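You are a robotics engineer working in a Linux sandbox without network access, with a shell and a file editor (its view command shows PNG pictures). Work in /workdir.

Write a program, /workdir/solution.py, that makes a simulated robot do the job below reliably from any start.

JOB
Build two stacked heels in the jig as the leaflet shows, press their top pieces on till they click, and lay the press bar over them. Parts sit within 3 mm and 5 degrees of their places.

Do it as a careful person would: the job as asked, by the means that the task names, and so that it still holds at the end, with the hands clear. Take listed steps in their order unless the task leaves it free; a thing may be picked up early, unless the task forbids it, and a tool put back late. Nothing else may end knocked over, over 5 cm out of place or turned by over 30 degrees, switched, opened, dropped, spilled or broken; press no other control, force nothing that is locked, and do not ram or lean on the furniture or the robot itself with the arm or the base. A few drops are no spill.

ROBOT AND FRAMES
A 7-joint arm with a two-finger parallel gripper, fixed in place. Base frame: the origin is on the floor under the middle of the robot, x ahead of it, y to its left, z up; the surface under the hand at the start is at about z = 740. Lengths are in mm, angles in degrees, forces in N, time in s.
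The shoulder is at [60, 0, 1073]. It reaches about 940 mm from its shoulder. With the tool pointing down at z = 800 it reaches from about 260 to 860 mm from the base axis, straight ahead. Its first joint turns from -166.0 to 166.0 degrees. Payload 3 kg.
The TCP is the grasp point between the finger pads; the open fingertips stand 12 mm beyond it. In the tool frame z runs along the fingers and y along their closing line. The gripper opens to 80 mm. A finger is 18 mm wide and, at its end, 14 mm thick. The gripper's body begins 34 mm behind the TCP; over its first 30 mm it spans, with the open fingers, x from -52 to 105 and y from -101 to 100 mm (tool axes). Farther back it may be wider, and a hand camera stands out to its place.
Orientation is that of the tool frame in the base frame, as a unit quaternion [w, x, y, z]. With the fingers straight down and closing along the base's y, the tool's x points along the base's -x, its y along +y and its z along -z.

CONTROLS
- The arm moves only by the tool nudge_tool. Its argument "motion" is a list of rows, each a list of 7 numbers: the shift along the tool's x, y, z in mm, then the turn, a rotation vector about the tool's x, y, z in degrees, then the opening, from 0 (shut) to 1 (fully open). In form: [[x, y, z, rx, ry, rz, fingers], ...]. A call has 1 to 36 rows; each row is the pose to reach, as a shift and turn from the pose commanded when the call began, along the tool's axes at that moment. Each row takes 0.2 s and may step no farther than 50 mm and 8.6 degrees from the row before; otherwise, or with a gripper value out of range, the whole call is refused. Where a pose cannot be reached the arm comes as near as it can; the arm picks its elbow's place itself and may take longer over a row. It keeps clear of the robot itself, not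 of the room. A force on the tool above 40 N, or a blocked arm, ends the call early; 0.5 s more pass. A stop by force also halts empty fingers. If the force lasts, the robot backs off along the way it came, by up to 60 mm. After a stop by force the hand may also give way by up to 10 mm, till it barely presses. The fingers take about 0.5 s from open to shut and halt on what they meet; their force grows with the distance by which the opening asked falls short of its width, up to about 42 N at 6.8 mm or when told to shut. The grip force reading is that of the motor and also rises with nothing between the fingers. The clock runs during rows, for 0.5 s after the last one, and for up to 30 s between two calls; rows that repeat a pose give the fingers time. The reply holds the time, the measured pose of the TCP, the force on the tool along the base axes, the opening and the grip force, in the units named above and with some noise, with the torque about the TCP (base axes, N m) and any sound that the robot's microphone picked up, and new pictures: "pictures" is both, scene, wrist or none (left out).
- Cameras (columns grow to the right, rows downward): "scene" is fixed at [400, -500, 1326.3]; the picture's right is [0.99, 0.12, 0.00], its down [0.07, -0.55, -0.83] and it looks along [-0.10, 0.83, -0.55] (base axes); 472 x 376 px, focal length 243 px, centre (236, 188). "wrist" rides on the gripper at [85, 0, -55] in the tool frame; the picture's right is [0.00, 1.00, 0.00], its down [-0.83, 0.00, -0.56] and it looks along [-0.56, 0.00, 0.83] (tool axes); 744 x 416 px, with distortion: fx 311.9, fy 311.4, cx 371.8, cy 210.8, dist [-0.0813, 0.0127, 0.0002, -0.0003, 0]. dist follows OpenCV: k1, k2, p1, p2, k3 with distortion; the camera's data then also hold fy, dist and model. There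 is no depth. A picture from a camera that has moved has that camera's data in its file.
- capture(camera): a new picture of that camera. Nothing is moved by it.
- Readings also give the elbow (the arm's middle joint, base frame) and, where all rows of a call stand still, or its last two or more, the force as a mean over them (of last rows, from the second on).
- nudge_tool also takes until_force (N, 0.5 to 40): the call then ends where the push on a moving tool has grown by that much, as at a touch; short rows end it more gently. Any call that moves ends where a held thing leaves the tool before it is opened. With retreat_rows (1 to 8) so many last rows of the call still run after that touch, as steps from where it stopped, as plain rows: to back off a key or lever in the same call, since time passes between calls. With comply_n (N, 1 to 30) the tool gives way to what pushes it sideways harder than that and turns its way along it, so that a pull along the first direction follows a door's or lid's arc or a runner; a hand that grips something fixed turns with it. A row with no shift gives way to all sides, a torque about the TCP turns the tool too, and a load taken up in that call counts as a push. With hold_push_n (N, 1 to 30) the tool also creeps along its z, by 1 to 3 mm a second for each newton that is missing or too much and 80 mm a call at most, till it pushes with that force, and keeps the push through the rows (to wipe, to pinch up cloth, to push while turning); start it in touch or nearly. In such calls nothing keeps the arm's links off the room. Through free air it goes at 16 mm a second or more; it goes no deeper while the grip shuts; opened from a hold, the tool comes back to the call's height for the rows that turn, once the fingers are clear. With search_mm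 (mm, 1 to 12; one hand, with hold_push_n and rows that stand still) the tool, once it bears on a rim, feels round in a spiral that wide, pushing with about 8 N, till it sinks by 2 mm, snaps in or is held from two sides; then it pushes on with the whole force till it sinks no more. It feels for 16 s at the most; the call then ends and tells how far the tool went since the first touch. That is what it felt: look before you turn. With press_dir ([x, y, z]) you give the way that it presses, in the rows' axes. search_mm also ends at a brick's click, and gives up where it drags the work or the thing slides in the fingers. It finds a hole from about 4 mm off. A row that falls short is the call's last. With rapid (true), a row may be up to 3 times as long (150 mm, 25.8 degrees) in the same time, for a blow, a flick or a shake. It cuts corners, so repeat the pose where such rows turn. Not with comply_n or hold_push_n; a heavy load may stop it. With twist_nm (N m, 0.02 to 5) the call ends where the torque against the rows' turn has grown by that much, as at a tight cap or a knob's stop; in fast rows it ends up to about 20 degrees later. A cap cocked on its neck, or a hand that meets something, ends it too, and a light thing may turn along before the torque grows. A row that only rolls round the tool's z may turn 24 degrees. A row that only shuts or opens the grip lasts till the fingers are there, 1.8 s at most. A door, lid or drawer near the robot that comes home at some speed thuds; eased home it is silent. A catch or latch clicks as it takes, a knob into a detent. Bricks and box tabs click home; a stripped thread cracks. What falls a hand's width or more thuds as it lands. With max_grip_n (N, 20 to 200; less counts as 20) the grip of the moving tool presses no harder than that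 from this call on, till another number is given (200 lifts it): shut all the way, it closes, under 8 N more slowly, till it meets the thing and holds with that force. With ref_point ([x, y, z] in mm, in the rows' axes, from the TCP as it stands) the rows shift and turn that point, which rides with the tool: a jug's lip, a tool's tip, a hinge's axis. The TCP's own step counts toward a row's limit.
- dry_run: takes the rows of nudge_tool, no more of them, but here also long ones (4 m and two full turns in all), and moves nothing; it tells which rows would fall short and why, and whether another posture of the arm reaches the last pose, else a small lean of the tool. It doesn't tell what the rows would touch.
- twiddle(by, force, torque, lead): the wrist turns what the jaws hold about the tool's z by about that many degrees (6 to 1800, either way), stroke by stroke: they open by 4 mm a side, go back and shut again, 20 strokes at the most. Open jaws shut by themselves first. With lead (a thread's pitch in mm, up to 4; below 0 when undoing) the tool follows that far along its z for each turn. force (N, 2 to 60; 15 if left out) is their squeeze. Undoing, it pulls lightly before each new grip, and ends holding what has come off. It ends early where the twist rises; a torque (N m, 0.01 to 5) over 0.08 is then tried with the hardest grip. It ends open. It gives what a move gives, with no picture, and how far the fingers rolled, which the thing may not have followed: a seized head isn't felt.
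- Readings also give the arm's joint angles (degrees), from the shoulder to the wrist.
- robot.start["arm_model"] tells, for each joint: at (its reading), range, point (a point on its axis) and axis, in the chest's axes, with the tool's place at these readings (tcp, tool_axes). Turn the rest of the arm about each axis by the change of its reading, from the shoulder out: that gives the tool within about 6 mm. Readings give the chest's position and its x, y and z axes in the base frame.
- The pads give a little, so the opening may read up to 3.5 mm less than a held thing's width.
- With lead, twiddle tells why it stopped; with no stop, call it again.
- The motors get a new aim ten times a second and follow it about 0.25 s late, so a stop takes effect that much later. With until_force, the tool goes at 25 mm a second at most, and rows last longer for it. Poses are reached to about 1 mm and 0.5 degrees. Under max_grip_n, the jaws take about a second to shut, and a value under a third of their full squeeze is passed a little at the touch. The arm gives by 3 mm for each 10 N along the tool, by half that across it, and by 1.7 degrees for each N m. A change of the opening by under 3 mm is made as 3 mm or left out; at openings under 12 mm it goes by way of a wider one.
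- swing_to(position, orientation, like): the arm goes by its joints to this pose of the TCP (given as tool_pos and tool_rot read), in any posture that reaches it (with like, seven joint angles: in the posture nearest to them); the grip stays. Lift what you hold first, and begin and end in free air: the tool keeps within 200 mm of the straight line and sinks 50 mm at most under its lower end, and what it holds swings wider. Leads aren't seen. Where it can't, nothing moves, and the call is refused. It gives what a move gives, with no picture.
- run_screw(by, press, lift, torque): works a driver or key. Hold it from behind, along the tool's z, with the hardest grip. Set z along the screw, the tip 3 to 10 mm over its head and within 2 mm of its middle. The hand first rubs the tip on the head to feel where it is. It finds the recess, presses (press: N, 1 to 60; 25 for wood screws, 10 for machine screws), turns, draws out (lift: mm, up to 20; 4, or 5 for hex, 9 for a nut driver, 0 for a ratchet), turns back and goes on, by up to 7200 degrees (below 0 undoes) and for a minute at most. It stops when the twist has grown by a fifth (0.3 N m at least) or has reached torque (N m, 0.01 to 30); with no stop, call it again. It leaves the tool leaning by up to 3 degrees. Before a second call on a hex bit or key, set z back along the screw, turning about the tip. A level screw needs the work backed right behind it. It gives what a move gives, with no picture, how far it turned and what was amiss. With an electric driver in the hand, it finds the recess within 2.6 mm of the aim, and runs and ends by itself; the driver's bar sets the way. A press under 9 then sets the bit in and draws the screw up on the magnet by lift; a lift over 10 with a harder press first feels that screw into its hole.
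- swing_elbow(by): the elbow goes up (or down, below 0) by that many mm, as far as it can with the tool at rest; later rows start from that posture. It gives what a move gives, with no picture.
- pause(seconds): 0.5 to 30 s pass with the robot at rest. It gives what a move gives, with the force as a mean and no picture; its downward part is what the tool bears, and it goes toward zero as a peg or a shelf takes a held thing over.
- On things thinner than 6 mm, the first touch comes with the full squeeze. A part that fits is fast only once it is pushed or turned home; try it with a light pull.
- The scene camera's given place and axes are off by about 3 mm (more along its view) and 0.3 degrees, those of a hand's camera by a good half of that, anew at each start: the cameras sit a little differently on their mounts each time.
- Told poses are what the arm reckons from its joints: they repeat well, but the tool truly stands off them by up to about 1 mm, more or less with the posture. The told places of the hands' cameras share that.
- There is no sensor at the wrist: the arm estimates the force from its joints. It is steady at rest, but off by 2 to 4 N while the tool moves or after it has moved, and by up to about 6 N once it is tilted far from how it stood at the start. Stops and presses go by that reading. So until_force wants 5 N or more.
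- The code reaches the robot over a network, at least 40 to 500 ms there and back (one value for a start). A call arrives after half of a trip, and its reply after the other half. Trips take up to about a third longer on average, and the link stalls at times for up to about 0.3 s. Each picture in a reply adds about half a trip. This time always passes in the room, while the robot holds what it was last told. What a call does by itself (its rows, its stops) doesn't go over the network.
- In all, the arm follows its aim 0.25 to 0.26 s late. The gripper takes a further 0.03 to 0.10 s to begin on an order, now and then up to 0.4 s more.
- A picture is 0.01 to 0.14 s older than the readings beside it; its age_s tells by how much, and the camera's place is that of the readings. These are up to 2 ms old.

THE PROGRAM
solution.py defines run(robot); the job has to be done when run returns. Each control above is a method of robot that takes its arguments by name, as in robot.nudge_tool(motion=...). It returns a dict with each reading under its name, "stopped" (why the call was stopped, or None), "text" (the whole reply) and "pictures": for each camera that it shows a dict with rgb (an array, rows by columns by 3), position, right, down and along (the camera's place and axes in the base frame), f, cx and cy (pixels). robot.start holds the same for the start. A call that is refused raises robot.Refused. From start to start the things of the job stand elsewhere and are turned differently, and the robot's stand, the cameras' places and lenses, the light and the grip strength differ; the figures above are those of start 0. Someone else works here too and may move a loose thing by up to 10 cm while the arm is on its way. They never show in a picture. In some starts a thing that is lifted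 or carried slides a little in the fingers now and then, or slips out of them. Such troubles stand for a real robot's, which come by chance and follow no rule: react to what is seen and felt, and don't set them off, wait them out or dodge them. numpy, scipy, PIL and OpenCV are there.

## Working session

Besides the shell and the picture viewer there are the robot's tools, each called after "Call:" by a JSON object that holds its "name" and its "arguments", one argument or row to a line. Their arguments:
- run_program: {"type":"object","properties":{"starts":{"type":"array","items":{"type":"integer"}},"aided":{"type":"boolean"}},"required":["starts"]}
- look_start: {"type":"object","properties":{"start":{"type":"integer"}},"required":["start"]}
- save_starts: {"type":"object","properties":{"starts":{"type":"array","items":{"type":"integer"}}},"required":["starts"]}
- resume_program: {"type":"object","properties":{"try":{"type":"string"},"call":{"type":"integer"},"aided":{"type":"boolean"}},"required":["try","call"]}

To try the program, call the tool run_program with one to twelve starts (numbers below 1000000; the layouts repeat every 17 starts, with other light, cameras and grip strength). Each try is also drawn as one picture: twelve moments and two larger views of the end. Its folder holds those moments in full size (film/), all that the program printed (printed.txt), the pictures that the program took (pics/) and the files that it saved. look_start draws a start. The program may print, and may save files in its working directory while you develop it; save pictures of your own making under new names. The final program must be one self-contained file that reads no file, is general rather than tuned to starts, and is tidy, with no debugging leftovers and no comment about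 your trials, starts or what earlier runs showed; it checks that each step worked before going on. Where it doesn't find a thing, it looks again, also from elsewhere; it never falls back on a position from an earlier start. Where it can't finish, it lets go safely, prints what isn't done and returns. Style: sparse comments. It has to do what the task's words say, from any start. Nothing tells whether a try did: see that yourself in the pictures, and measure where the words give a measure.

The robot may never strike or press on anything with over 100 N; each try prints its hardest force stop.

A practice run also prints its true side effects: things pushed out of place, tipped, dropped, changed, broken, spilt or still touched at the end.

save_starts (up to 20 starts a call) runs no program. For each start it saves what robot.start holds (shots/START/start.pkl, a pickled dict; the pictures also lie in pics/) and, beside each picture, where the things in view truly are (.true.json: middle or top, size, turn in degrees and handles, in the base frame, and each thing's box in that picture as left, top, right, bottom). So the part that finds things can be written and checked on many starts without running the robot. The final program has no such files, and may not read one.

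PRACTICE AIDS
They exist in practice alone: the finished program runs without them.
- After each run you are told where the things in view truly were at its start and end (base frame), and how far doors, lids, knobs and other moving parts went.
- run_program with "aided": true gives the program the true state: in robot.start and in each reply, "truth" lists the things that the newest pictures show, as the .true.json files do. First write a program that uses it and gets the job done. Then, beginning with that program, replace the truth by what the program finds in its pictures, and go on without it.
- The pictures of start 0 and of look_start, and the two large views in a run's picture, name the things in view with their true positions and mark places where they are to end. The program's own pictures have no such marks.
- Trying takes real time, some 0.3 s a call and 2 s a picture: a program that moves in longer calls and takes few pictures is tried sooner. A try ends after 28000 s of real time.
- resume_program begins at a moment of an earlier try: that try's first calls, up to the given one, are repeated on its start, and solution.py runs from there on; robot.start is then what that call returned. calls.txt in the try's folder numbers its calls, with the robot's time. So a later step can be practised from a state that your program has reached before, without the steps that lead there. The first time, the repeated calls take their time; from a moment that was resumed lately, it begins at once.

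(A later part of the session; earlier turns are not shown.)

Call:
{"name": "run_program", "arguments": {
  "starts": [300,301,302,303,304,305,306,307,308,309,310,311]
}}

```text
start 300: the program ran to its end; ended at 817 s after 383 calls; force stops 0; side effects: none; picture: runs/032_start300/film.png
truly, at the start (base frame, mm): heel seat middle [349.0, 713.0, 773.0], turned 79.0 degrees; heel lift middle [116.0, 557.0, 744.0], turned 123.0 degrees; heel lift middle [481.0, 666.0, 744.0], turned 137.0 degrees; heel lift middle [230.0, 497.0, 744.0], turned 1.0 degrees; heel lift middle [246.0, 741.0, 744.0], turned 16.0 degrees; heel lift middle [298.0, 431.0, 744.0], turned 175.0 degrees; heel seat middle [421.0, 197.0, 773.0], turned 46.0 degrees; heel lift middle [623.0, 352.0, 744.0], turned -31.0 degrees; heel lift middle [560.0, 277.0, 744.0], turned 1.0 degrees; heel lift middle [811.0, 239.0, 744.0], turned 51.0 degrees; heel lift middle [839.0, 389.0, 744.0], turned 35.0 degrees; heel lift middle [641.0, 33.0, 744.0], turned 141.0 degrees; press bar middle [622.0, 465.0, 748.0], turned 132.0 degrees; top piece middle [199.0, 645.0, 745.0], turned 81.0 degrees; top piece middle [697.0, 295.0, 745.0], turned 14.0 degrees
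truly, at the end (base frame, mm): heel seat middle [416.0, 498.0, 785.0], turned -46.0 degrees; heel lift middle [415.0, 498.0, 770.0], turned -46.0 degrees; heel lift middle [413.0, 496.0, 779.0], turned -45.0 degrees; heel lift middle [412.0, 495.0, 788.0], turned -46.0 degrees; heel lift middle [410.0, 493.0, 797.0], turned -46.0 degrees; heel lift middle [410.0, 493.0, 806.0], turned -46.0 degrees; heel seat middle [499.0, 417.0, 785.0], turned -45.0 degrees; heel lift middle [498.0, 415.0, 770.0], turned -46.0 degrees; heel lift middle [497.0, 414.0, 779.0], turned -46.0 degrees; heel lift middle [495.0, 412.0, 788.0], turned -45.0 degrees; heel lift middle [493.0, 412.0, 797.0], turned -45.0 degrees; heel lift middle [493.0, 411.0, 806.0], turned -45.0 degrees; press bar middle [450.0, 449.0, 830.0], turned 135.0 degrees; top piece middle [409.0, 491.0, 817.0], turned -45.0 degrees; top piece middle [492.0, 409.0, 817.0], turned -46.0 degrees; leaflet middle [649.0, 761.0, 873.0], turned -49.0 degrees
Setback with a brown lift: the arm did not get to its goal (stopped in row 5: the held thing left the tool; the commanded pose is now the measured one).
Both heels are built and the press bar lies on them.

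start 301: the program ran to its end; ended at 533 s after 268 calls; force stops 0; side effects: none; picture: runs/032_start301/film.png
truly, at the start (base frame, mm): heel seat middle [143.0, 599.0, 773.0], turned -179.0 degrees; heel lift middle [183.0, 482.0, 744.0], turned -123.0 degrees; heel lift middle [235.0, 802.0, 744.0], turned 159.0 degrees; heel lift middle [307.0, 714.0, 744.0], turned 178.0 degrees; heel lift middle [444.0, 551.0, 744.0], turned 137.0 degrees; heel lift middle [345.0, 423.0, 744.0], turned -172.0 degrees; heel seat middle [796.0, -44.0, 773.0], turned 175.0 degrees; heel lift middle [493.0, 255.0, 744.0], turned 16.0 degrees; heel lift middle [673.0, 199.0, 744.0], turned -76.0 degrees; heel lift middle [873.0, 199.0, 744.0], turned 21.0 degrees; heel lift middle [801.0, 131.0, 744.0], turned 160.0 degrees; heel lift middle [818.0, 258.0, 744.0], turned 34.0 degrees; press bar middle [693.0, 489.0, 748.0], turned -26.0 degrees; top piece middle [367.0, 786.0, 745.0], turned 177.0 degrees; top piece middle [734.0, 267.0, 745.0], turned 152.0 degrees
truly, at the end (base frame, mm): heel seat middle [522.0, 464.0, 785.0], turned -45.0 degrees; heel lift middle [521.0, 462.0, 770.0], turned -47.0 degrees; heel lift middle [236.0, 871.0, 744.0], turned 156.0 degrees; heel lift middle [307.0, 714.0, 744.0], turned 178.0 degrees; heel lift middle [444.0, 551.0, 744.0], turned 137.0 degrees; heel lift middle [345.0, 423.0, 744.0], turned -172.0 degrees; press bar middle [693.0, 489.0, 748.0], turned -26.0 degrees; top piece middle [367.0, 786.0, 745.0], turned 177.0 degrees
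Setback with a tan lift: the jaws missed the tan lift.
Setback with a tan lift: the hand cannot get at the tan lift.
Setback with a tan lift: the hand cannot get at the tan lift.
Setback with a tan lift: the hand cannot get at the tan lift.
Setback with a tan lift: the hand cannot get at the tan lift.
Setback with a tan lift: the hand cannot get at the tan lift.
Setback with a tan lift: the hand cannot get at the tan lift.
Setback with a tan lift: the hand cannot get at the tan lift.
Setback with a tan lift: the hand cannot get at the tan lift.
Setback with a tan lift: the hand cannot get at the tan lift.
Setback with a tan lift: the hand cannot get at the tan lift.
Setback with a tan lift: the hand cannot get at the tan lift.
Setback with a tan lift: the hand cannot get at the tan lift.
Setback with a tan lift: the hand cannot get at the tan lift.
Setback with a tan lift: the hand cannot get at the tan lift.
Setback with a tan lift: the hand cannot get at the tan lift.
Stopped: the hand cannot get at the tan lift.
Not fitted: left tan lift, right tan lift, left red lift, right red lift, left cream lift, right cream lift, left green lift, right green lift, left top piece, right top piece, press bar

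start 302: the program ran to its end; ended at 769 s after 381 calls; force stops 0; side effects: none; picture: runs/032_start302/film.png
truly, at the start (base frame, mm): heel seat middle [170.0, 705.0, 773.0], turned 50.0 degrees; heel lift middle [257.0, 533.0, 744.0], turned 131.0 degrees; heel lift middle [140.0, 583.0, 744.0], turned -48.0 degrees; heel lift middle [403.0, 664.0, 744.0], turned 30.0 degrees; heel lift middle [356.0, 605.0, 744.0], turned -15.0 degrees; heel seat middle [548.0, 235.0, 773.0], turned 176.0 degrees; heel lift middle [699.0, 220.0, 744.0], turned -23.0 degrees; heel lift middle [738.0, 113.0, 744.0], turned -175.0 degrees; heel lift middle [778.0, 305.0, 744.0], turned 86.0 degrees; heel lift middle [621.0, 7.0, 744.0], turned 143.0 degrees; heel lift middle [299.0, 383.0, 744.0], turned -34.0 degrees; press bar middle [625.0, 491.0, 748.0], turned -60.0 degrees; top piece middle [433.0, 742.0, 745.0], turned 77.0 degrees; top piece middle [864.0, 175.0, 745.0], turned 10.0 degrees
truly, at the end (base frame, mm): heel seat middle [416.0, 499.0, 785.0], turned -45.0 degrees; heel lift middle [415.0, 498.0, 770.0], turned -44.0 degrees; heel lift middle [413.0, 497.0, 779.0], turned -45.0 degrees; heel lift middle [413.0, 495.0, 788.0], turned -45.0 degrees; heel lift middle [411.0, 494.0, 797.0], turned -46.0 degrees; heel lift middle [410.0, 493.0, 806.0], turned -46.0 degrees; heel seat middle [499.0, 417.0, 785.0], turned -45.0 degrees; heel lift middle [498.0, 416.0, 770.0], turned -45.0 degrees; heel lift middle [497.0, 414.0, 779.0], turned -46.0 degrees; heel lift middle [495.0, 413.0, 788.0], turned -46.0 degrees; heel lift middle [495.0, 412.0, 797.0], turned -45.0 degrees; heel lift middle [493.0, 411.0, 806.0], turned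 -45.0 degrees; press bar middle [449.0, 450.0, 830.0], turned -45.0 degrees; top piece middle [409.0, 492.0, 817.0], turned -45.0 degrees; top piece middle [492.0, 409.0, 817.0], turned -46.0 degrees; leaflet middle [747.0, 630.0, 873.0], turned -41.0 degrees
Both heels are built and the press bar lies on them.

start 303: the program ran to its end; ended at 868 s after 400 calls; force stops 1, the hardest at 40 N; side effects: none; picture: runs/032_start303/film.png
truly, at the start (base frame, mm): heel seat middle [692.0, 429.0, 773.0], turned -23.0 degrees; heel lift middle [555.0, 311.0, 744.0], turned 147.0 degrees; heel lift middle [727.0, 184.0, 744.0], turned -73.0 degrees; heel lift middle [604.0, 135.0, 744.0], turned -162.0 degrees; heel lift middle [437.0, 456.0, 744.0], turned 80.0 degrees; heel lift middle [759.0, -119.0, 744.0], turned -49.0 degrees; heel seat middle [851.0, -300.0, 773.0], turned -146.0 degrees; heel lift middle [769.0, -526.0, 744.0], turned 147.0 degrees; heel lift middle [376.0, -297.0, 744.0], turned 142.0 degrees; heel lift middle [394.0, -491.0, 744.0], turned -85.0 degrees; heel lift middle [763.0, -204.0, 744.0], turned 164.0 degrees; heel lift middle [685.0, -301.0, 744.0], turned -48.0 degrees; press bar middle [696.0, -115.0, 748.0], turned -89.0 degrees; top piece middle [727.0, 269.0, 745.0], turned 39.0 degrees; top piece middle [436.0, -186.0, 745.0], turned 140.0 degrees
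truly, at the end (base frame, mm): heel seat middle [597.0, 8.0, 785.0], turned -90.0 degrees; heel lift middle [596.0, 8.0, 770.0], turned -90.0 degrees; heel lift middle [594.0, 8.0, 779.0], turned -90.0 degrees; heel lift middle [592.0, 8.0, 788.0], turned -90.0 degrees; heel lift middle [590.0, 8.0, 797.0], turned -90.0 degrees; heel lift middle [589.0, 8.0, 806.0], turned -88.0 degrees; heel seat middle [596.0, -108.0, 785.0], turned -90.0 degrees; heel lift middle [594.0, -108.0, 770.0], turned -90.0 degrees; heel lift middle [594.0, -109.0, 779.0], turned -90.0 degrees; heel lift middle [592.0, -109.0, 788.0], turned -90.0 degrees; heel lift middle [590.0, -109.0, 797.0], turned -90.0 degrees; heel lift middle [587.0, -109.0, 806.0], turned -90.0 degrees; press bar middle [585.0, -51.0, 830.0], turned -90.0 degrees; top piece middle [587.0, 8.0, 817.0], turned -89.0 degrees; top piece middle [586.0, -108.0, 817.0], turned -90.0 degrees; leaflet middle [915.0, 44.0, 873.0], turned -87.0 degrees
Both heels are built and the press bar lies on them.

start 304: the program ran to its end; ended at 934 s after 446 calls; force stops 0; side effects: none; picture: runs/032_start304/film.png
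truly, at the start (base frame, mm): heel seat middle [458.0, 349.0, 773.0], turned 22.0 degrees; heel lift middle [622.0, 410.0, 744.0], turned -166.0 degrees; heel lift middle [701.0, 11.0, 744.0], turned -177.0 degrees; heel lift middle [506.0, 204.0, 744.0], turned -127.0 degrees; heel lift middle [629.0, 147.0, 744.0], turned 123.0 degrees; heel lift middle [812.0, 93.0, 744.0], turned -5.0 degrees; heel seat middle [537.0, -379.0, 773.0], turned -77.0 degrees; heel lift middle [560.0, -277.0, 744.0], turned 14.0 degrees; heel lift middle [443.0, -651.0, 744.0], turned -150.0 degrees; heel lift middle [659.0, -567.0, 744.0], turned 21.0 degrees; heel lift middle [739.0, -439.0, 744.0], turned 29.0 degrees; heel lift middle [392.0, -497.0, 744.0], turned 29.0 degrees; press bar middle [746.0, -222.0, 748.0], turned 97.0 degrees; top piece middle [622.0, 263.0, 745.0], turned 88.0 degrees; top piece middle [424.0, -281.0, 745.0], turned -154.0 degrees
truly, at the end (base frame, mm): heel seat middle [596.0, -42.0, 785.0], turned -90.0 degrees; heel lift middle [594.0, -42.0, 770.0], turned -91.0 degrees; heel lift middle [594.0, -42.0, 779.0], turned -90.0 degrees; heel lift middle [592.0, -42.0, 788.0], turned -90.0 degrees; heel lift middle [590.0, -42.0, 797.0], turned -90.0 degrees; heel lift middle [588.0, -42.0, 806.0], turned -92.0 degrees; heel seat middle [596.0, -158.0, 785.0], turned -90.0 degrees; heel lift middle [594.0, -158.0, 770.0], turned -90.0 degrees; heel lift middle [593.0, -158.0, 779.0], turned -90.0 degrees; heel lift middle [592.0, -158.0, 788.0], turned -90.0 degrees; heel lift middle [590.0, -159.0, 797.0], turned -90.0 degrees; heel lift middle [587.0, -158.0, 806.0], turned -93.0 degrees; press bar middle [585.0, -100.0, 830.0], turned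 90.0 degrees; top piece middle [586.0, -42.0, 817.0], turned -89.0 degrees; top piece middle [586.0, -158.0, 817.0], turned -90.0 degrees; leaflet middle [918.0, -173.0, 873.0], turned -85.0 degrees
Setback with a brown lift: the arm did not get to its goal (stopped in row 6: the held thing left the tool; the commanded pose is now the measured one).
Setback with a top piece: the jaws missed the top piece.
Both heels are built and the press bar lies on them.

start 305: the program ran to its end; ended at 980 s after 428 calls; force stops 0; side effects: none; picture: runs/032_start305/film.png
truly, at the start (base frame, mm): heel seat middle [600.0, 626.0, 773.0], turned 57.0 degrees; heel lift middle [692.0, 322.0, 744.0], turned 109.0 degrees; heel lift middle [775.0, 415.0, 744.0], turned 95.0 degrees; heel lift middle [407.0, 521.0, 744.0], turned -74.0 degrees; heel lift middle [392.0, 225.0, 744.0], turned 128.0 degrees; heel lift middle [477.0, 158.0, 744.0], turned -82.0 degrees; heel seat middle [590.0, -26.0, 773.0], turned -33.0 degrees; heel lift middle [754.0, -112.0, 744.0], turned -169.0 degrees; heel lift middle [370.0, -22.0, 744.0], turned -83.0 degrees; heel lift middle [866.0, -231.0, 744.0], turned -48.0 degrees; heel lift middle [588.0, -168.0, 744.0], turned 105.0 degrees; heel lift middle [457.0, -284.0, 744.0], turned 70.0 degrees; press bar middle [724.0, 103.0, 748.0], turned -69.0 degrees; top piece middle [567.0, 333.0, 745.0], turned -76.0 degrees; top piece middle [647.0, -289.0, 745.0], turned -28.0 degrees
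truly, at the end (base frame, mm): heel seat middle [598.0, 208.0, 785.0], turned -91.0 degrees; heel lift middle [596.0, 208.0, 770.0], turned -91.0 degrees; heel lift middle [595.0, 209.0, 779.0], turned -91.0 degrees; heel lift middle [593.0, 208.0, 788.0], turned -91.0 degrees; heel lift middle [591.0, 208.0, 797.0], turned -91.0 degrees; heel lift middle [589.0, 208.0, 806.0], turned -91.0 degrees; heel seat middle [598.0, 92.0, 785.0], turned -90.0 degrees; heel lift middle [596.0, 91.0, 770.0], turned -90.0 degrees; heel lift middle [594.0, 91.0, 779.0], turned -91.0 degrees; heel lift middle [593.0, 92.0, 788.0], turned -90.0 degrees; heel lift middle [591.0, 92.0, 797.0], turned -90.0 degrees; heel lift middle [589.0, 92.0, 806.0], turned -89.0 degrees; press bar middle [585.0, 150.0, 830.0], turned -90.0 degrees; top piece middle [587.0, 208.0, 817.0], turned -91.0 degrees; top piece middle [587.0, 92.0, 817.0], turned -91.0 degrees; leaflet middle [928.0, 75.0, 873.0], turned -84.0 degrees
Setback with a red lift: the jaws missed the red lift.
Setback with a cream lift: the cream lift slipped out of the fingers.
Setback with a green lift: the arm did not get to its goal (stopped in row 4: the held thing left the tool; the commanded pose is now the measured one).
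Both heels are built and the press bar lies on them.

start 306: the program ran to its end; ended at 787 s after 379 calls; force stops 0; side effects: none; picture: runs/032_start306/film.png
truly, at the start (base frame, mm): heel seat middle [352.0, 509.0, 773.0], turned -132.0 degrees; heel lift middle [134.0, 492.0, 744.0], turned -42.0 degrees; heel lift middle [403.0, 721.0, 744.0], turned -55.0 degrees; heel lift middle [407.0, 576.0, 744.0], turned 34.0 degrees; heel lift middle [154.0, 633.0, 744.0], turned -61.0 degrees; heel lift middle [258.0, 558.0, 744.0], turned -90.0 degrees; heel seat middle [705.0, 275.0, 773.0], turned 99.0 degrees; heel lift middle [421.0, 366.0, 744.0], turned -64.0 degrees; heel lift middle [855.0, 71.0, 744.0], turned 0.0 degrees; heel lift middle [850.0, 319.0, 744.0], turned 22.0 degrees; heel lift middle [817.0, 201.0, 744.0], turned 118.0 degrees; heel lift middle [627.0, 88.0, 744.0], turned -19.0 degrees; press bar middle [613.0, 481.0, 748.0], turned -44.0 degrees; top piece middle [226.0, 446.0, 745.0], turned -127.0 degrees; top piece middle [548.0, 259.0, 745.0], turned -175.0 degrees
truly, at the end (base frame, mm): heel seat middle [523.0, 464.0, 785.0], turned -45.0 degrees; heel lift middle [522.0, 463.0, 770.0], turned -46.0 degrees; heel lift middle [521.0, 462.0, 779.0], turned -45.0 degrees; heel lift middle [519.0, 461.0, 788.0], turned -45.0 degrees; heel lift middle [518.0, 459.0, 797.0], turned -45.0 degrees; heel lift middle [516.0, 458.0, 806.0], turned -45.0 degrees; heel seat middle [605.0, 381.0, 785.0], turned -44.0 degrees; heel lift middle [604.0, 380.0, 770.0], turned -43.0 degrees; heel lift middle [603.0, 378.0, 779.0], turned -45.0 degrees; heel lift middle [601.0, 377.0, 788.0], turned -45.0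 degrees; heel lift middle [600.0, 376.0, 797.0], turned -45.0 degrees; heel lift middle [598.0, 375.0, 806.0], turned -45.0 degrees; press bar middle [555.0, 413.0, 830.0], turned -45.0 degrees; top piece middle [515.0, 456.0, 817.0], turned -45.0 degrees; top piece middle [598.0, 374.0, 817.0], turned -45.0 degrees; leaflet middle [810.0, 635.0, 873.0], turned -55.0 degrees
Both heels are built and the press bar lies on them.

start 307: the program ran to its end; ended at 788 s after 347 calls; force stops 0; side effects: none; picture: runs/032_start307/film.png
truly, at the start (base frame, mm): heel seat middle [385.0, 713.0, 773.0], turned -28.0 degrees; heel lift middle [458.0, 572.0, 744.0], turned 126.0 degrees; heel lift middle [687.0, 618.0, 744.0], turned 59.0 degrees; heel lift middle [482.0, 296.0, 744.0], turned -59.0 degrees; heel lift middle [441.0, 453.0, 744.0], turned 16.0 degrees; heel lift middle [666.0, 493.0, 744.0], turned -78.0 degrees; heel seat middle [742.0, 63.0, 773.0], turned 32.0 degrees; heel lift middle [666.0, -74.0, 744.0], turned 139.0 degrees; heel lift middle [370.0, 53.0, 744.0], turned 162.0 degrees; heel lift middle [636.0, -284.0, 744.0], turned -32.0 degrees; heel lift middle [521.0, -7.0, 744.0], turned 96.0 degrees; heel lift middle [360.0, 174.0, 744.0], turned 86.0 degrees; press bar middle [720.0, 263.0, 748.0], turned -87.0 degrees; top piece middle [592.0, 483.0, 745.0], turned -28.0 degrees; top piece middle [520.0, -188.0, 745.0], turned 173.0 degrees
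truly, at the end (base frame, mm): heel seat middle [597.0, 308.0, 785.0], turned -91.0 degrees; heel lift middle [595.0, 308.0, 770.0], turned -91.0 degrees; heel lift middle [593.0, 309.0, 779.0], turned -90.0 degrees; heel lift middle [591.0, 308.0, 788.0], turned -90.0 degrees; heel lift middle [590.0, 309.0, 797.0], turned -89.0 degrees; heel lift middle [588.0, 308.0, 806.0], turned -89.0 degrees; heel seat middle [596.0, 192.0, 785.0], turned -90.0 degrees; heel lift middle [594.0, 192.0, 770.0], turned -90.0 degrees; heel lift middle [593.0, 192.0, 779.0], turned -91.0 degrees; heel lift middle [591.0, 192.0, 788.0], turned -91.0 degrees; heel lift middle [590.0, 192.0, 797.0], turned -91.0 degrees; heel lift middle [588.0, 192.0, 806.0], turned -91.0 degrees; press bar middle [585.0, 251.0, 830.0], turned -90.0 degrees; top piece middle [586.0, 309.0, 817.0], turned -90.0 degrees; top piece middle [586.0, 192.0, 817.0], turned -90.0 degrees; leaflet middle [932.0, 211.0, 873.0], turned -93.0 degrees
Both heels are built and the press bar lies on them.

start 308: the program ran to its end; ended at 1027 s after 444 calls; force stops 0; side effects: none; picture: runs/032_start308/film.png
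truly, at the start (base frame, mm): heel seat middle [90.0, 686.0, 773.0], turned 115.0 degrees; heel lift middle [408.0, 332.0, 744.0], turned 18.0 degrees; heel lift middle [352.0, 641.0, 744.0], turned -45.0 degrees; heel lift middle [333.0, 396.0, 744.0], turned 118.0 degrees; heel lift middle [258.0, 685.0, 744.0], turned 150.0 degrees; heel lift middle [501.0, 704.0, 744.0], turned -76.0 degrees; heel seat middle [466.0, 256.0, 773.0], turned -155.0 degrees; heel lift middle [748.0, 343.0, 744.0], turned -76.0 degrees; heel lift middle [553.0, 142.0, 744.0], turned -130.0 degrees; heel lift middle [847.0, 180.0, 744.0], turned -123.0 degrees; heel lift middle [731.0, 61.0, 744.0], turned 106.0 degrees; heel lift middle [696.0, 276.0, 744.0], turned 59.0 degrees; press bar middle [579.0, 493.0, 748.0], turned -31.0 degrees; top piece middle [232.0, 810.0, 745.0], turned 22.0 degrees; top piece middle [648.0, 174.0, 745.0], turned 12.0 degrees
truly, at the end (base frame, mm): heel seat middle [452.0, 463.0, 785.0], turned -45.0 degrees; heel lift middle [451.0, 462.0, 770.0], turned -45.0 degrees; heel lift middle [450.0, 461.0, 779.0], turned -45.0 degrees; heel lift middle [449.0, 460.0, 788.0], turned -45.0 degrees; heel lift middle [448.0, 458.0, 797.0], turned -45.0 degrees; heel lift middle [446.0, 457.0, 806.0], turned -47.0 degrees; heel seat middle [534.0, 381.0, 785.0], turned -44.0 degrees; heel lift middle [534.0, 379.0, 770.0], turned -47.0 degrees; heel lift middle [533.0, 379.0, 779.0], turned -44.0 degrees; heel lift middle [531.0, 377.0, 788.0], turned -44.0 degrees; heel lift middle [529.0, 377.0, 797.0], turned -44.0 degrees; heel lift middle [528.0, 375.0, 806.0], turned -45.0 degrees; press bar middle [485.0, 414.0, 830.0], turned -45.0 degrees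; top piece middle [445.0, 456.0, 817.0], turned -45.0 degrees; top piece middle [527.0, 374.0, 817.0], turned -45.0 degrees; leaflet middle [798.0, 580.0, 873.0], turned -46.0 degrees
Setback with a tan lift: the jaws missed the tan lift.
Both heels are built and the press bar lies on them.

start 309: the program ran to its end; ended at 919 s after 457 calls; force stops 0; side effects: none; picture: runs/032_start309/film.png
truly, at the start (base frame, mm): heel seat middle [672.0, 516.0, 773.0], turned -68.0 degrees; heel lift middle [571.0, 434.0, 744.0], turned -104.0 degrees; heel lift middle [364.0, 445.0, 744.0], turned 63.0 degrees; heel lift middle [777.0, 82.0, 744.0], turned 94.0 degrees; heel lift middle [490.0, 207.0, 744.0], turned 81.0 degrees; heel lift middle [583.0, 234.0, 744.0], turned -79.0 degrees; heel seat middle [468.0, -89.0, 773.0], turned 96.0 degrees; heel lift middle [587.0, -134.0, 744.0], turned -147.0 degrees; heel lift middle [683.0, -523.0, 744.0], turned 25.0 degrees; heel lift middle [343.0, -176.0, 744.0], turned 30.0 degrees; heel lift middle [731.0, -383.0, 744.0], turned 48.0 degrees; heel lift middle [618.0, -308.0, 744.0], turned -108.0 degrees; press bar middle [677.0, -22.0, 748.0], turned -90.0 degrees; top piece middle [767.0, 373.0, 745.0], turned -180.0 degrees; top piece middle [367.0, -260.0, 745.0], turned -102.0 degrees
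truly, at the end (base frame, mm): heel seat middle [598.0, 108.0, 785.0], turned -90.0 degrees; heel lift middle [596.0, 109.0, 770.0], turned -90.0 degrees; heel lift middle [594.0, 108.0, 779.0], turned -90.0 degrees; heel lift middle [592.0, 108.0, 788.0], turned -90.0 degrees; heel lift middle [590.0, 108.0, 797.0], turned -90.0 degrees; heel lift middle [588.0, 108.0, 806.0], turned -90.0 degrees; heel seat middle [596.0, -8.0, 785.0], turned -90.0 degrees; heel lift middle [594.0, -8.0, 770.0], turned -90.0 degrees; heel lift middle [592.0, -8.0, 779.0], turned -90.0 degrees; heel lift middle [591.0, -9.0, 788.0], turned -90.0 degrees; heel lift middle [589.0, -9.0, 797.0], turned -90.0 degrees; heel lift middle [587.0, -9.0, 806.0], turned -90.0 degrees; press bar middle [585.0, 50.0, 830.0], turned -90.0 degrees; top piece middle [587.0, 108.0, 817.0], turned -90.0 degrees; top piece middle [586.0, -8.0, 817.0], turned -91.0 degrees; leaflet middle [935.0, 62.0, 873.0], turned -88.0 degrees
Both heels are built and the press bar lies on them.

start 310: the program ran to its end; ended at 887 s after 404 calls; force stops 0; side effects: none; picture: runs/032_start310/film.png
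truly, at the start (base frame, mm): heel seat middle [622.0, 256.0, 773.0], turned 82.0 degrees; heel lift middle [441.0, 405.0, 744.0], turned 158.0 degrees; heel lift middle [721.0, 419.0, 744.0], turned -113.0 degrees; heel lift middle [772.0, 315.0, 744.0], turned 10.0 degrees; heel lift middle [553.0, 573.0, 744.0], turned -135.0 degrees; heel lift middle [433.0, 97.0, 744.0], turned 55.0 degrees; heel seat middle [644.0, -192.0, 773.0], turned -159.0 degrees; heel lift middle [868.0, -229.0, 744.0], turned -162.0 degrees; heel lift middle [359.0, -365.0, 744.0], turned 133.0 degrees; heel lift middle [433.0, -254.0, 744.0], turned 146.0 degrees; heel lift middle [546.0, -427.0, 744.0], turned 63.0 degrees; heel lift middle [437.0, -429.0, 744.0], turned 9.0 degrees; press bar middle [757.0, -90.0, 748.0], turned 83.0 degrees; top piece middle [573.0, 350.0, 745.0], turned -2.0 degrees; top piece middle [542.0, -282.0, 745.0], turned 110.0 degrees
truly, at the end (base frame, mm): heel seat middle [598.0, 58.0, 785.0], turned -90.0 degrees; heel lift middle [596.0, 59.0, 770.0], turned -89.0 degrees; heel lift middle [594.0, 58.0, 779.0], turned -90.0 degrees; heel lift middle [593.0, 58.0, 788.0], turned -90.0 degrees; heel lift middle [591.0, 59.0, 797.0], turned -90.0 degrees; heel lift middle [589.0, 58.0, 806.0], turned -90.0 degrees; heel seat middle [598.0, -58.0, 785.0], turned -90.0 degrees; heel lift middle [596.0, -58.0, 770.0], turned -90.0 degrees; heel lift middle [594.0, -58.0, 779.0], turned -90.0 degrees; heel lift middle [593.0, -58.0, 788.0], turned -90.0 degrees; heel lift middle [590.0, -58.0, 797.0], turned -91.0 degrees; heel lift middle [589.0, -59.0, 806.0], turned -90.0 degrees; press bar middle [585.0, -1.0, 830.0], turned 90.0 degrees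; top piece middle [587.0, 58.0, 817.0], turned -90.0 degrees; top piece middle [587.0, -58.0, 817.0], turned -90.0 degrees; leaflet middle [922.0, 123.0, 873.0], turned -92.0 degrees
Setback with a top piece: the jaws missed the top piece.
Both heels are built and the press bar lies on them.

start 311: the program ran to its end; ended at 852 s after 383 calls; force stops 0; side effects: none; picture: runs/032_start311/film.png
truly, at the start (base frame, mm): heel seat middle [348.0, 623.0, 773.0], turned -126.0 degrees; heel lift middle [370.0, 780.0, 744.0], turned 127.0 degrees; heel lift middle [167.0, 457.0, 744.0], turned -115.0 degrees; heel lift middle [665.0, 478.0, 744.0], turned -167.0 degrees; heel lift middle [43.0, 641.0, 744.0], turned -119.0 degrees; heel lift middle [250.0, 316.0, 744.0], turned 75.0 degrees; heel seat middle [355.0, 350.0, 773.0], turned -136.0 degrees; heel lift middle [862.0, 13.0, 744.0], turned -57.0 degrees; heel lift middle [788.0, 202.0, 744.0], turned -15.0 degrees; heel lift middle [499.0, 101.0, 744.0], turned 106.0 degrees; heel lift middle [431.0, 191.0, 744.0], turned -76.0 degrees; heel lift middle [870.0, 173.0, 744.0], turned 49.0 degrees; press bar middle [563.0, 470.0, 748.0], turned -45.0 degrees; top piece middle [523.0, 650.0, 745.0], turned -129.0 degrees; top piece middle [768.0, 407.0, 745.0], turned 139.0 degrees
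truly, at the end (base frame, mm): heel seat middle [487.0, 428.0, 785.0], turned -46.0 degrees; heel lift middle [486.0, 428.0, 770.0], turned -45.0 degrees; heel lift middle [485.0, 427.0, 779.0], turned -46.0 degrees; heel lift middle [483.0, 425.0, 788.0], turned -46.0 degrees; heel lift middle [482.0, 424.0, 797.0], turned -46.0 degrees; heel lift middle [481.0, 423.0, 806.0], turned -45.0 degrees; heel seat middle [570.0, 346.0, 785.0], turned -45.0 degrees; heel lift middle [569.0, 345.0, 770.0], turned -45.0 degrees; heel lift middle [568.0, 344.0, 779.0], turned -45.0 degrees; heel lift middle [566.0, 343.0, 788.0], turned -45.0 degrees; heel lift middle [564.0, 341.0, 797.0], turned -45.0 degrees; heel lift middle [563.0, 340.0, 806.0], turned -45.0 degrees; press bar middle [520.0, 379.0, 830.0], turned -45.0 degrees; top piece middle [480.0, 421.0, 817.0], turned -45.0 degrees; top piece middle [562.0, 339.0, 817.0], turned -45.0 degrees; leaflet middle [831.0, 570.0, 873.0], turned -37.0 degrees
Both heels are built and the press bar lies on them.
```

```bash
cd /workdir && ls && wc -l src/*.py solution.py && cat build.sh && diff -rq src src_v4; ls runs | tail -5; ls runs/032* | head -30
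```

```text
__pycache__
base0.py
build.sh
dv.py
e1.py
e2.py
ed.py
g.py
lg.sh
m1.png
m2.png
m3.png
mkhook.py
mont.py
pics
runs
shots
solution.py
src
src_v1
src_v2
src_v3
src_v4
start0
sv.py
t1.py
t10.py
t11.py
t12.py
t2.py
t3.py
t4.py
t5.py
t6.py
t7.py
t8.py
t9.py
vis0.py
x1.py
x2.py
x3.py
x4.py
x5.py
   204 src/a_geom.py
   290 src/b_vision.py
   148 src/c_arm.py
   288 src/d_site.py
   450 src/e_job.py
    85 src/z_dev.py
  1380 solution.py
  2845 total
cd /workdir; if [ "$1" = final ]; then cat src/[a-y]_*.py > solution.py; else cat src/[a-y]_*.py src/z_dev.py $1 > solution.py; fi; python3 -m py_compile solution.py && wc -l solution.py
032_start307
032_start308
032_start309
032_start310
032_start311
runs/032_start300:
calls.txt
film
film.png
pics
printed.txt
solution.py

runs/032_start301:
calls.txt
film
film.png
pics
printed.txt
solution.py

runs/032_start302:
calls.txt
film
film.png
pics
printed.txt
solution.py

runs/032_start303:
calls.txt
film
film.png
pics
printed.txt
```

```bash
cd /workdir && cat src/e_job.py
```

```text
# ---------------------------------------------------------------- the job

class Job:
    def __init__(self, robot):
        self.arm, self.site = Arm(robot), None
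        self.part = self.grip = self.in_hand = None
        self.steps = [(shape, side) for shape in LAYERS for side in (-1, 1)] + [(BAR, 0)]

    # moving about

    def travel(self, goal):
        """Moves to the pose, or to above it, clear of the obstacles."""
        arm = self.arm
        path = [arm.pose, *sweep(arm.pose, goal)]
        if self.site:
            heights = cv2.dilate(self.site.heights(self.part), disc(13))
            path = self.carrying_route(goal, heights) if self.part else self.raised(path, heights)
        if not arm.move(*path, step=45):
            raise Trouble(f"the arm did not get to its goal ({arm.reply['stopped'] or 'out of reach'})")
        if not self.part:
            arm.raise_elbow()

    def sag(self):
        """How far the part could slide down before it leaves the fingers."""
        return 44 if self.part.shape is SEAT else self.part.shape.thick + 3

    def raised(self, path, heights):
        site, arm = self.site, self.arm
        points = np.vstack([BODY, finger_points(arm.gap, 0), finger_points(max(arm.gap, arm.opening), 0)])
        needs = []
        for pose in path:
            lack = max(0, 12 - site.clearance(heights, apply(pose, points)))
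            if self.part:
                held = apply(pose @ self.in_hand, self.part.shape.filled)
                below = site.at(heights, held)
                lack = max(lack, np.max(below + np.where(below > site.bench + 1, self.sag(), 12) - held[:, 2]))
            needs.append(pose[2, 3] + lack)
        ramp = -40.0 * abs(np.arange(-6, 7))
        needs = ndimage.grey_dilation(ndimage.maximum_filter1d(needs, 3), structure=ramp, mode="nearest")
        return [at_height(pose, z) for pose, z in zip(path, needs)]

    def carrying_route(self, goal, heights):
        """A short way on which the part stays low and over bare bench."""
        start, bench = self.arm.pose, self.site.bench
        low = min(start[2, 3], goal[2, 3])

        def route(via):
            path = sweep(start, via) + sweep(via, goal)
            return self.raised([start, *[within_reach(at_height(pose, low)) for pose in path[:-1]], goal], heights)

        def risk(path):
            feet = np.array([apply(pose @ self.in_hand, self.part.shape.filled) for pose in path])
            over_things = self.site.at(heights, feet).max(1) > bench + 1
            weights = 1 + (feet[..., 2].min(1) - bench) / 30 * (1 + 2 * over_things)
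            return weights[1:] @ norm(np.diff(feet.mean(1), axis=0), axis=1)

        vias = [shift(*step) @ goal for step in corners(range(-180, 181, 60), range(-180, 181, 60))]
        vias = [via for via in vias if 340 < polar(via[:3, 3])[0] < 770 and -112 < twist(via) < 200]
        return min(map(route, vias + [goal]), key=risk)

    def rise(self, height, step=25.0):
        return self.arm.move(shift(z=height) @ self.arm.pose, step=step)

    def sink(self, z, step, force):
        """Goes straight down to that height or to a touch; returns what is left of the way."""
        self.arm.move(at_height(self.arm.pose, z), step=step, until_force=force)
        return self.arm.pose[2, 3] - z

    def view_from(self, radius, azimuth, height):
        self.arm.opening = FULL_GAP
        self.travel(hand(around(radius, azimuth, BENCH + height), azimuth, -18))
        return self.arm.look()

    # finding things

    def locate_jig(self):
        arm = self.arm
        first = polar(arm.pose[:3, 3])[1]
        for swing in (0, 35, -35, 70, -70, 110, -110):
            fit = find_jig(self.view_from(540, float(np.clip(first + swing, -140, 140)), 330))
            if fit:
                break
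        else:
            raise Trouble("the jig was not found")
        radius, azimuth = polar(fit.middle)
        views = [self.view_from(min(radius + 10, 640), azimuth, 260)]
        jig = (find_jig(views[0]) or fit).pose
        for yaw, lean in ((180, 0), (180, -25), (90, 0), (15, -25), (15, 0)):
            self.travel(jig @ shift(y=10) @ turn(z=yaw) @ hand((-45 - 2.5 * lean, 0, 175), 0, lean))
            views.append(arm.look())
        arm.mount, jig = calibrate(views, jig)
        self.site = Site(level(jig[:3, 3], heading(jig[:, 0])))

    def survey(self, turned=0.0):
        middle = polar(self.site.jig[:3, 3])[1] + turned
        stations = [(430, swing, 300) for swing in (-15, -45)] + [(650, swing, 290) for swing in range(-50, 51, 20)]
        stations += [(430, swing, 300) for swing in (45, 15)]
        views = [self.view_from(radius, middle + swing, height) for radius, swing, height in stations]
        self.site.map_bench(views)
        self.site.observe(views)
        self.site.map_clutter()

    def choose_part(self, shape, side):
        site = self.site
        for turned in (10, -10):
            if site.missing(shape):
                self.survey(turned)
        site.map_clutter()
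        loose = [part for part in site.parts if part.shape is shape and not part.placed]
        if not loose:
            raise Trouble(f"no {shape.name} was found")
        return max(loose, key=lambda part: side * apply(inv(site.jig), part.middle)[0])

    def inspect(self, part, spot):
        """Looks at the spot from all sides for the part, at any height and tilt."""
        site, shape, views = self.site, part.shape, []
        for yaw in (-75, 15, 105, 195):
            self.travel(level(spot, polar(spot)[1] + yaw) @ hand((-60, 0, 200 if shape is BAR else 110), 0))
            views.append(self.arm.look())
        for point in itertools.islice(spots(views, shape, np.r_[spot[:2], site.bench], 50, site.twins(part)), 2):
            fits = [fit for fit in loose_fits(views, shape, point) if site.has_room(part, fit.pose)]
            if fits:
                site.update(part, max(fits, key=lambda fit: fit.support))
                return True
        return False

    def search_around(self, part, stations):
        site, (radius, azimuth) = self.site, polar(part.middle)
        views = [self.view_from(np.clip(radius, 420, 670) + out, azimuth + math.degrees(aside / radius), height)
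                 for out, aside, height in stations]
        if part in site.observe(views):
            fit = Fit(views, part.shape, part.pose, (3, 3, 4, 6, 6, 3))
            if not site.lies_flat(part.shape, fit.pose):
                self.inspect(part, fit.middle)
            return True
        found = spots(views, part.shape, np.r_[part.middle[:2], site.bench], 260, site.twins(part))
        likely = (spot for spot in found if site.at(site.free, spot) and not site.behind_leaflet(spot))
        return any(self.inspect(part, spot) for spot in itertools.islice(likely, 3))

    def search(self, part):
        part.lost = True
        if not (self.search_around(part, ((-20, -80, 210), (-90, 0, 210), (-10, 80, 210)))
                or self.search_around(part, ((-70, 130, 290), (20, 0, 290), (-70, -130, 290)))):
            self.survey(5)
        if part.lost:
            raise Trouble(f"the {part.shape.name} is not to be seen")

    # taking a part

    def allows(self, tool, opening, heights, spare=6.0):
        site = self.site
        if (too_far(tool) or site.clearance(heights, apply(tool, finger_points(opening, 0.7))) < 0.8
                or site.clearance(heights, apply(tool, BODY)) < 0):
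            return False
        joints = self.arm.posture(tool, spare)
        return joints is not None and site.clearance(heights, self.arm.forearm(joints)) > 0

    def suits(self, part, grip, heights):
        return (self.allows(part.pose @ grip.tool, grip.opening, heights)
                and (grip.width > 0 or self.drawing_way(part, grip, heights) is not None))

    def grips(self, part, side):
        """The grips that the part's place allows as it is known by then, the best first."""
        grips = fetching_grips(part.shape) + (fitting_grips(part.shape, side) if tilt(part.pose) < 3 else [])
        heights = self.site.heights(part)
        for grip in sorted(grips, key=part.cost):
            while self.suits(part, grip, heights):
                yield grip
                heights = self.site.heights(part)

    def approach(self, part, side):
        """Hovers over the part till a fresh look confirms a grip."""
        arm, site, shape = self.arm, self.site, part.shape
        for grip in itertools.islice(self.grips(part, side), 6):
            arm.opening, planned = max(grip.opening, 60), part.pose
            tool = planned @ grip.tool
            self.travel(shift(z=170) @ tool @ shift(x=65) if shape is BAR else shift(z=75) @ tool)
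            if not site.lies_flat(shape, planned):
                return grip
            view = arm.look()
            site.observe([view])
            fits = [Fit([view], shape, pose) for pose in (planned, part.pose)]
            fit = max(fits, key=lambda fit: fit.support * fit.seen)
            if fit.support < 0.5 or (fit.support < 0.8 and not has_colour(view, shape, fit.pose)):
                raise Trouble(f"the {shape.name} is not where it was")
            site.update(part, fit)
            change = between(planned, part.pose)
            if norm(change[:3]) > 12 or norm(change[3:]) > 8:
                return None
            if self.suits(part, grip, site.heights(part)):
                return grip
        raise Trouble(f"the hand cannot get at the {shape.name}")

    def drawing_way(self, part, grip, heights):
        """A short shift over bare bench that brings the part to where the jaws get round it."""
        site, shape, cores = self.site, part.shape, cv2.erode(heights, None)
        easy = [other for other in fetching_grips(shape) if other.cost <= DETOUR + 4]

        def graspable(pose):
            if tilt(pose) > 60:
                return abs(between(part.pose, pose)[2]) > 20
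            return any(self.allows(pose @ other.tool, other.opening, heights) for other in easy)

        for step in sorted(corners(range(-120, 121, 15), range(-120, 121, 15)), key=norm)[1:]:
            poses = [shift(*share * step) @ part.pose for share in np.linspace(1, 0.15, 7)]
            if (all(site.clearance(cores, apply(pose, shape.filled)) > -6 for pose in poses)
                    and site.at(site.free, apply(poses[0], shape.filled)).all()
                    and all(graspable(pose) for pose in poses[:3])
                    and all(self.allows(pose @ grip.tool, 0, heights) for pose in poses)):
                return shift(*step)
        return None

    def draw(self, part, grip):
        arm, tool = self.arm, part.pose @ grip.tool
        way = self.drawing_way(part, grip, self.site.heights(part))
        part.misses.append(tool)
        arm.move(at_height(tool, arm.pose[2, 3]), opening=0, settle=3)
        self.sink(tool[2, 3] + 8, 5, 10)
        if not 2 < self.sink(tool[2, 3] - 5, 1.5, 5) < 8:
            raise Trouble(f"the fingertips missed the {part.shape.name}")
        down = [float(value) for value in -tool[2, :3]]
        arm.move(way @ arm.pose, step=max(3, norm(way[:3, 3]) / 34), hold_push_n=11, press_dir=down)
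        part.pose, part.lost = way @ part.pose, True
        self.rise(60)

    def take(self, part, grip):
        arm, tool = self.arm, part.pose @ grip.tool
        part.misses.append(tool)
        arm.move(at_height(drawn_off(tool, 45), arm.pose[2, 3]), opening=grip.opening, settle=2)
        if arm.move(drawn_off(tool, 45), drawn_off(tool, 14), step=5, until_force=10):
            arm.move(drawn_off(tool, 11), tool, step=2.5, until_force=8)
        error = between(tool, arm.pose)
        if norm(error[:3]) > 3:
            raise Trouble(f"the hand met something on its way to the {part.shape.name}")
        arm.jaws(max(grip.width - 12, 0))
        if not -3 < arm.gap - grip.width < 3:
            arm.jaws(grip.opening)
            raise Trouble(f"the jaws missed the {part.shape.name}")
        self.part, self.grip = part, grip
        self.in_hand = inv(grip.tool @ offset(error * [1, 0, 1, 0, 1, 0]))
        if not arm.move(shift(z=20) @ arm.pose, step=5, until_force=20) or not self.holds():
            raise Trouble(f"the {part.shape.name} did not come up with the hand")
        part.misses.clear()

    def holds(self):
        return self.arm.gap > self.arm.opening + 2.5

    def check_hold(self):
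        """Looks how the part sits in the fingers."""
        shape, view = self.part.shape, self.arm.look()
        if not self.holds():
            raise Trouble(f"the {shape.name} slipped out of the fingers")
        expected = view.tool @ self.in_hand
        best = Fit([view], shape, expected, (1, 0.5, 0.5, 0.5, 0.7, 1.5))
        if best.support < 0.85 or norm(best.change[:3]) > 1:
            fits, radius = [best], 0 if shape is BAR else 14
            for depth in (0, 2.5, 5, 10):
                guess = match(view, shape, shift(z=-depth) @ expected, radius, range(-12, 13, 3), 1.0)
                fits.append(Fit([view], shape, guess, (2, 1, 0.1, 0.3, 0.3, 3)))
                fits.append(Fit([view], shape, fits[-1].pose, (3, 1, 3, 1, 3, 3), (7, 7, 4, 2.5, 1.5)))
            # a shift along the line of sight hardly shows, so the smaller slide is preferred
            best = max(fits, key=lambda fit: fit.support - 0.03 * min(norm(between(expected, fit.pose)[:3]), 7))
        if best.support < 0.5:
            raise Trouble(f"the {shape.name} has shifted in the fingers")
        self.in_hand = inv(view.tool) @ best.pose

    def let_go(self, pose):
        self.arm.jaws(min(self.grip.opening, self.grip.width + 9))
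        self.part.pose, self.part = pose, None

    # setting it down again

    def setting_down(self):
        """The tool's pose with the held part on a bench at the origin, as nearly upright as the hand allows."""
        shape, options = self.part.shape, []
        upturned = 102 if shape in (SEAT, TOP) else 0  # these have a right side: on edge is better than upside down
        solid = apply(self.in_hand, np.vstack(shape.solids))
        points = np.vstack([BODY, finger_points(self.grip.opening, 0)])
        turned = [hand((0, 0, 0), 0, lean) @ turn(x=roll) for lean in range(-62, 36, 2) for roll in range(-36, 37, 6)]
        for tool in (inv(self.in_hand), inv(self.in_hand @ shape.flip), *turned):
            tool = turn(z=90 - heading(tool[:, 1])) @ tool
            held, angle = apply(tool, solid), tilt(tool @ self.in_hand)
            tool = shift(*-held.mean(0)[:2], -held[:, 2].min()) @ tool
            if apply(tool, points)[:, 2].min() > -0.5:
                options.append((min(angle, 180 - angle + upturned), tool))
        if not options:
            raise Trouble(f"the {shape.name} cannot be set down")
        return min(options, key=lambda option: option[0])[1]

    def parking_place(self, side):
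        """The nearest tool pose that sets the held part down where it can be taken for fitting."""
        arm, site, shape = self.arm, self.site, self.part.shape
        roomy = cv2.dilate(site.heights(self.part), disc(13))
        here, rest = apply(arm.pose @ self.in_hand, shape.middle), self.setting_down()
        final, flat = fitting_grips(shape, side)[0], tilt(rest @ self.in_hand) < 10
        regrip, square = self.in_hand @ final.tool @ shift(z=-2), corners(range(-70, 71, 10), range(-70, 71, 10), (0,))
        room = apply(self.in_hand, shape.filled) if flat else apply(inv(rest), square)
        options = corners(range(-400, 401, 20), range(-400, 401, 20), range(-90, 91, 15))
        for x, y, yaw in sorted(options, key=lambda option: norm(option[:2]) + abs(option[2])):
            place = np.array([here[0] + x, here[1] + y, site.bench])
            if not (330 < polar(place)[0] < 755 if flat else 400 < polar(place)[0] < 660):
                continue
            tool = level(place, heading(arm.pose[:, 1]) - 90 + yaw) @ rest
            if (site.at(site.free, apply(tool, room)).all() and site.clearance(roomy, apply(tool, room)) > -1
                    and (not flat or self.allows(tool @ regrip, final.opening, roomy, 16))
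                    and self.allows(shift(z=2.5) @ tool, self.grip.opening, roomy)):
                return tool
        raise Trouble(f"there is no room to set the {shape.name} down")

    def park(self, side):
        arm, part, tool = self.arm, self.part, self.parking_place(side)
        self.travel(shift(z=max(20, self.sag())) @ tool)
        if arm.move(shift(z=6) @ tool, step=5, until_force=8):
            self.sink(tool[2, 3] - 1.5, 1, 5)
        self.let_go(tool @ self.in_hand)
        arm.move(drawn_off(arm.pose, 45), step=15)
        part.lost = not self.site.lies_flat(part.shape, part.pose)

    # fitting it

    def line_up(self, pose):
        """Brings the held part to the pose, correcting till what has to fit is not off sideways."""
        arm, shape = self.arm, self.part.shape
        marks = shape.solid if shape in (SEAT, BAR) else corners((-PIN_X, PIN_X), (0,), (0,))
        within = {SEAT: 0.5, BAR: 1.0}.get(shape, 0.7)
        for _ in range(4):
            if not arm.move(pose @ inv(self.in_hand), step=4, settle=1, until_force=8):
                break
            if norm((apply(arm.pose @ self.in_hand, marks) - apply(pose, marks))[:, :2], axis=1).max() < within:
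                break

    def engage(self, home, entry):
        """Starts the part into its pocket or onto its pins, feeling about if it is blocked."""
        shape = self.part.shape
        self.travel(shift(z=entry + 14) @ home @ inv(self.in_hand))
        for x, y in probes(shape):
            self.check_hold()
            slide = between(inv(self.grip.tool), self.in_hand)
            if norm(slide[:3]) > 7 or norm(slide[3:5]) > 5:
                raise Trouble(f"the {shape.name} has slid too far in the fingers")
            self.line_up(home @ shift(x, y, entry + 2))
            end = (home @ inv(self.in_hand))[2, 3]
            self.sink(end + max(entry - 9, -2), 1, 8)
            if self.holds() and self.arm.pose[2, 3] < end + max(entry - 5, entry / 2):
                return end
            self.rise(12, 5)
        raise Trouble(f"the {shape.name} does not go in")

    def insert(self, side):
        arm, site, part = self.arm, self.site, self.part
        shape, home = part.shape, site.home(part.shape, side)
        tips = site.bench + {SEAT: PLATE_TOP, BAR: POST_TOP}.get(shape, BASE_TOP + PIN_TOP)
        end = self.engage(home, tips - home[2, 3])
        if shape is TOP:
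            self.sink(end - 14, 0.7, 30)
        else:
            # the palm has to stay above the pins, so the lowest lift slides the last of its way by itself
            lowest = max(end - 2, tips + 1.5 - PALM)
            if arm.pose[2, 3] > lowest + 6:
                self.sink(lowest + 5, 3, 12)
            if self.sink(lowest, 1, 6) > 3.5 and self.sink(lowest, 1, 14) > 8 and shape is BAR:
                raise Trouble(f"the {shape.name} does not go down")
        self.let_go(home)
        arm.move(at_height(arm.pose, max(home[2, 3] + 70, site.bench + 125)), step=15)
        arm.move(arm.pose @ shift(x=-15), opening=FULL_GAP, settle=2)
        view = arm.look()
        fit = Fit([view], shape, home, (1.5, 1.5, 1, 1, 1, 3))
        if fit.support < 0.45 or not has_colour(view, shape, fit.pose) or not sits_at(fit.pose, home):
            raise Trouble(f"the {shape.name} is not seen in its place")

    def press(self, home):
        """Presses on a top piece with the shut fingertips."""
        arm = self.arm
        arm.opening = 0
        yaw = heading(arm.pose[:, 1]) - 90
        self.travel(hand(apply(home, (0, 0, TOP.thick + FINGERTIP + 25)), yaw))
        self.sink(home[2, 3] + TOP.thick + FINGERTIP + 4, 4, 10)
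        self.sink(home[2, 3] + TOP.thick - 2, 0.7, 36)
        self.rise(45)

    def recover(self, side):
        """Gets the hand free and empty after a step that failed."""
        arm = self.arm
        if self.part:
            arm.jaws(arm.opening)
            if self.holds():
                self.travel(shift(z=15) @ arm.pose)
                with contextlib.suppress(Trouble):
                    self.check_hold()
                return self.park(side)
            here = arm.pose @ self.in_hand
            self.let_go(level((*here[:2, 3], self.site.bench), heading(here[:, 0])))
        self.rise(max(20, self.site.bench + 100 - arm.pose[2, 3]), 15)

    def fit_part(self, shape, side):
        part, home = self.choose_part(shape, side), self.site.home(shape, side)
        clicks, trouble = self.arm.clicks, None
        for _ in range(16):
            try:
                if trouble:
                    self.recover(side)
                if trouble or part.lost:
                    self.search(part)
                trouble = None
                if sits_at(part.pose, home):
                    break
                grip = self.approach(part, side)
                if grip and not grip.width:
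                    self.draw(part, grip)
                elif grip:
                    self.take(part, grip)
                    (self.insert if grip.final else self.park)(side)
            except Trouble as caught:
                trouble = caught
                print(f"Setback with a {shape.name}: {trouble}.")
        else:
            raise trouble or Trouble(f"the {shape.name} could not be fitted")
        part.pose, part.placed = home, True
        for _ in range(2):
            if shape is TOP and self.arm.clicks == clicks:
                self.press(home)
        if shape is TOP and self.arm.clicks == clicks:
            raise Trouble("the top piece did not click")

    def build(self):
        self.locate_jig()
        self.survey()
        while self.steps:
            self.fit_part(*self.steps[0])
            del self.steps[0]

    def withdraw(self):
        if self.part:
            with contextlib.suppress(Trouble):
                self.recover(self.steps[0][1])
        if self.part:
            self.sink(self.site.bench + FINGERTIP, 3, 8)
            self.let_go(self.arm.pose @ self.in_hand)
        self.rise(80)


def run(robot):
    job = Job(robot)
    for stage in (job.build, job.withdraw):
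        try:
            stage()
        except Trouble as trouble:
            print(f"Stopped: {trouble}.")
    left = [f"{('', 'right ', 'left ')[side]}{shape.name}" for shape, side in job.steps]
    print("Not fitted: " + ", ".join(left) if left else "Both heels are built and the press bar lies on them.")
```

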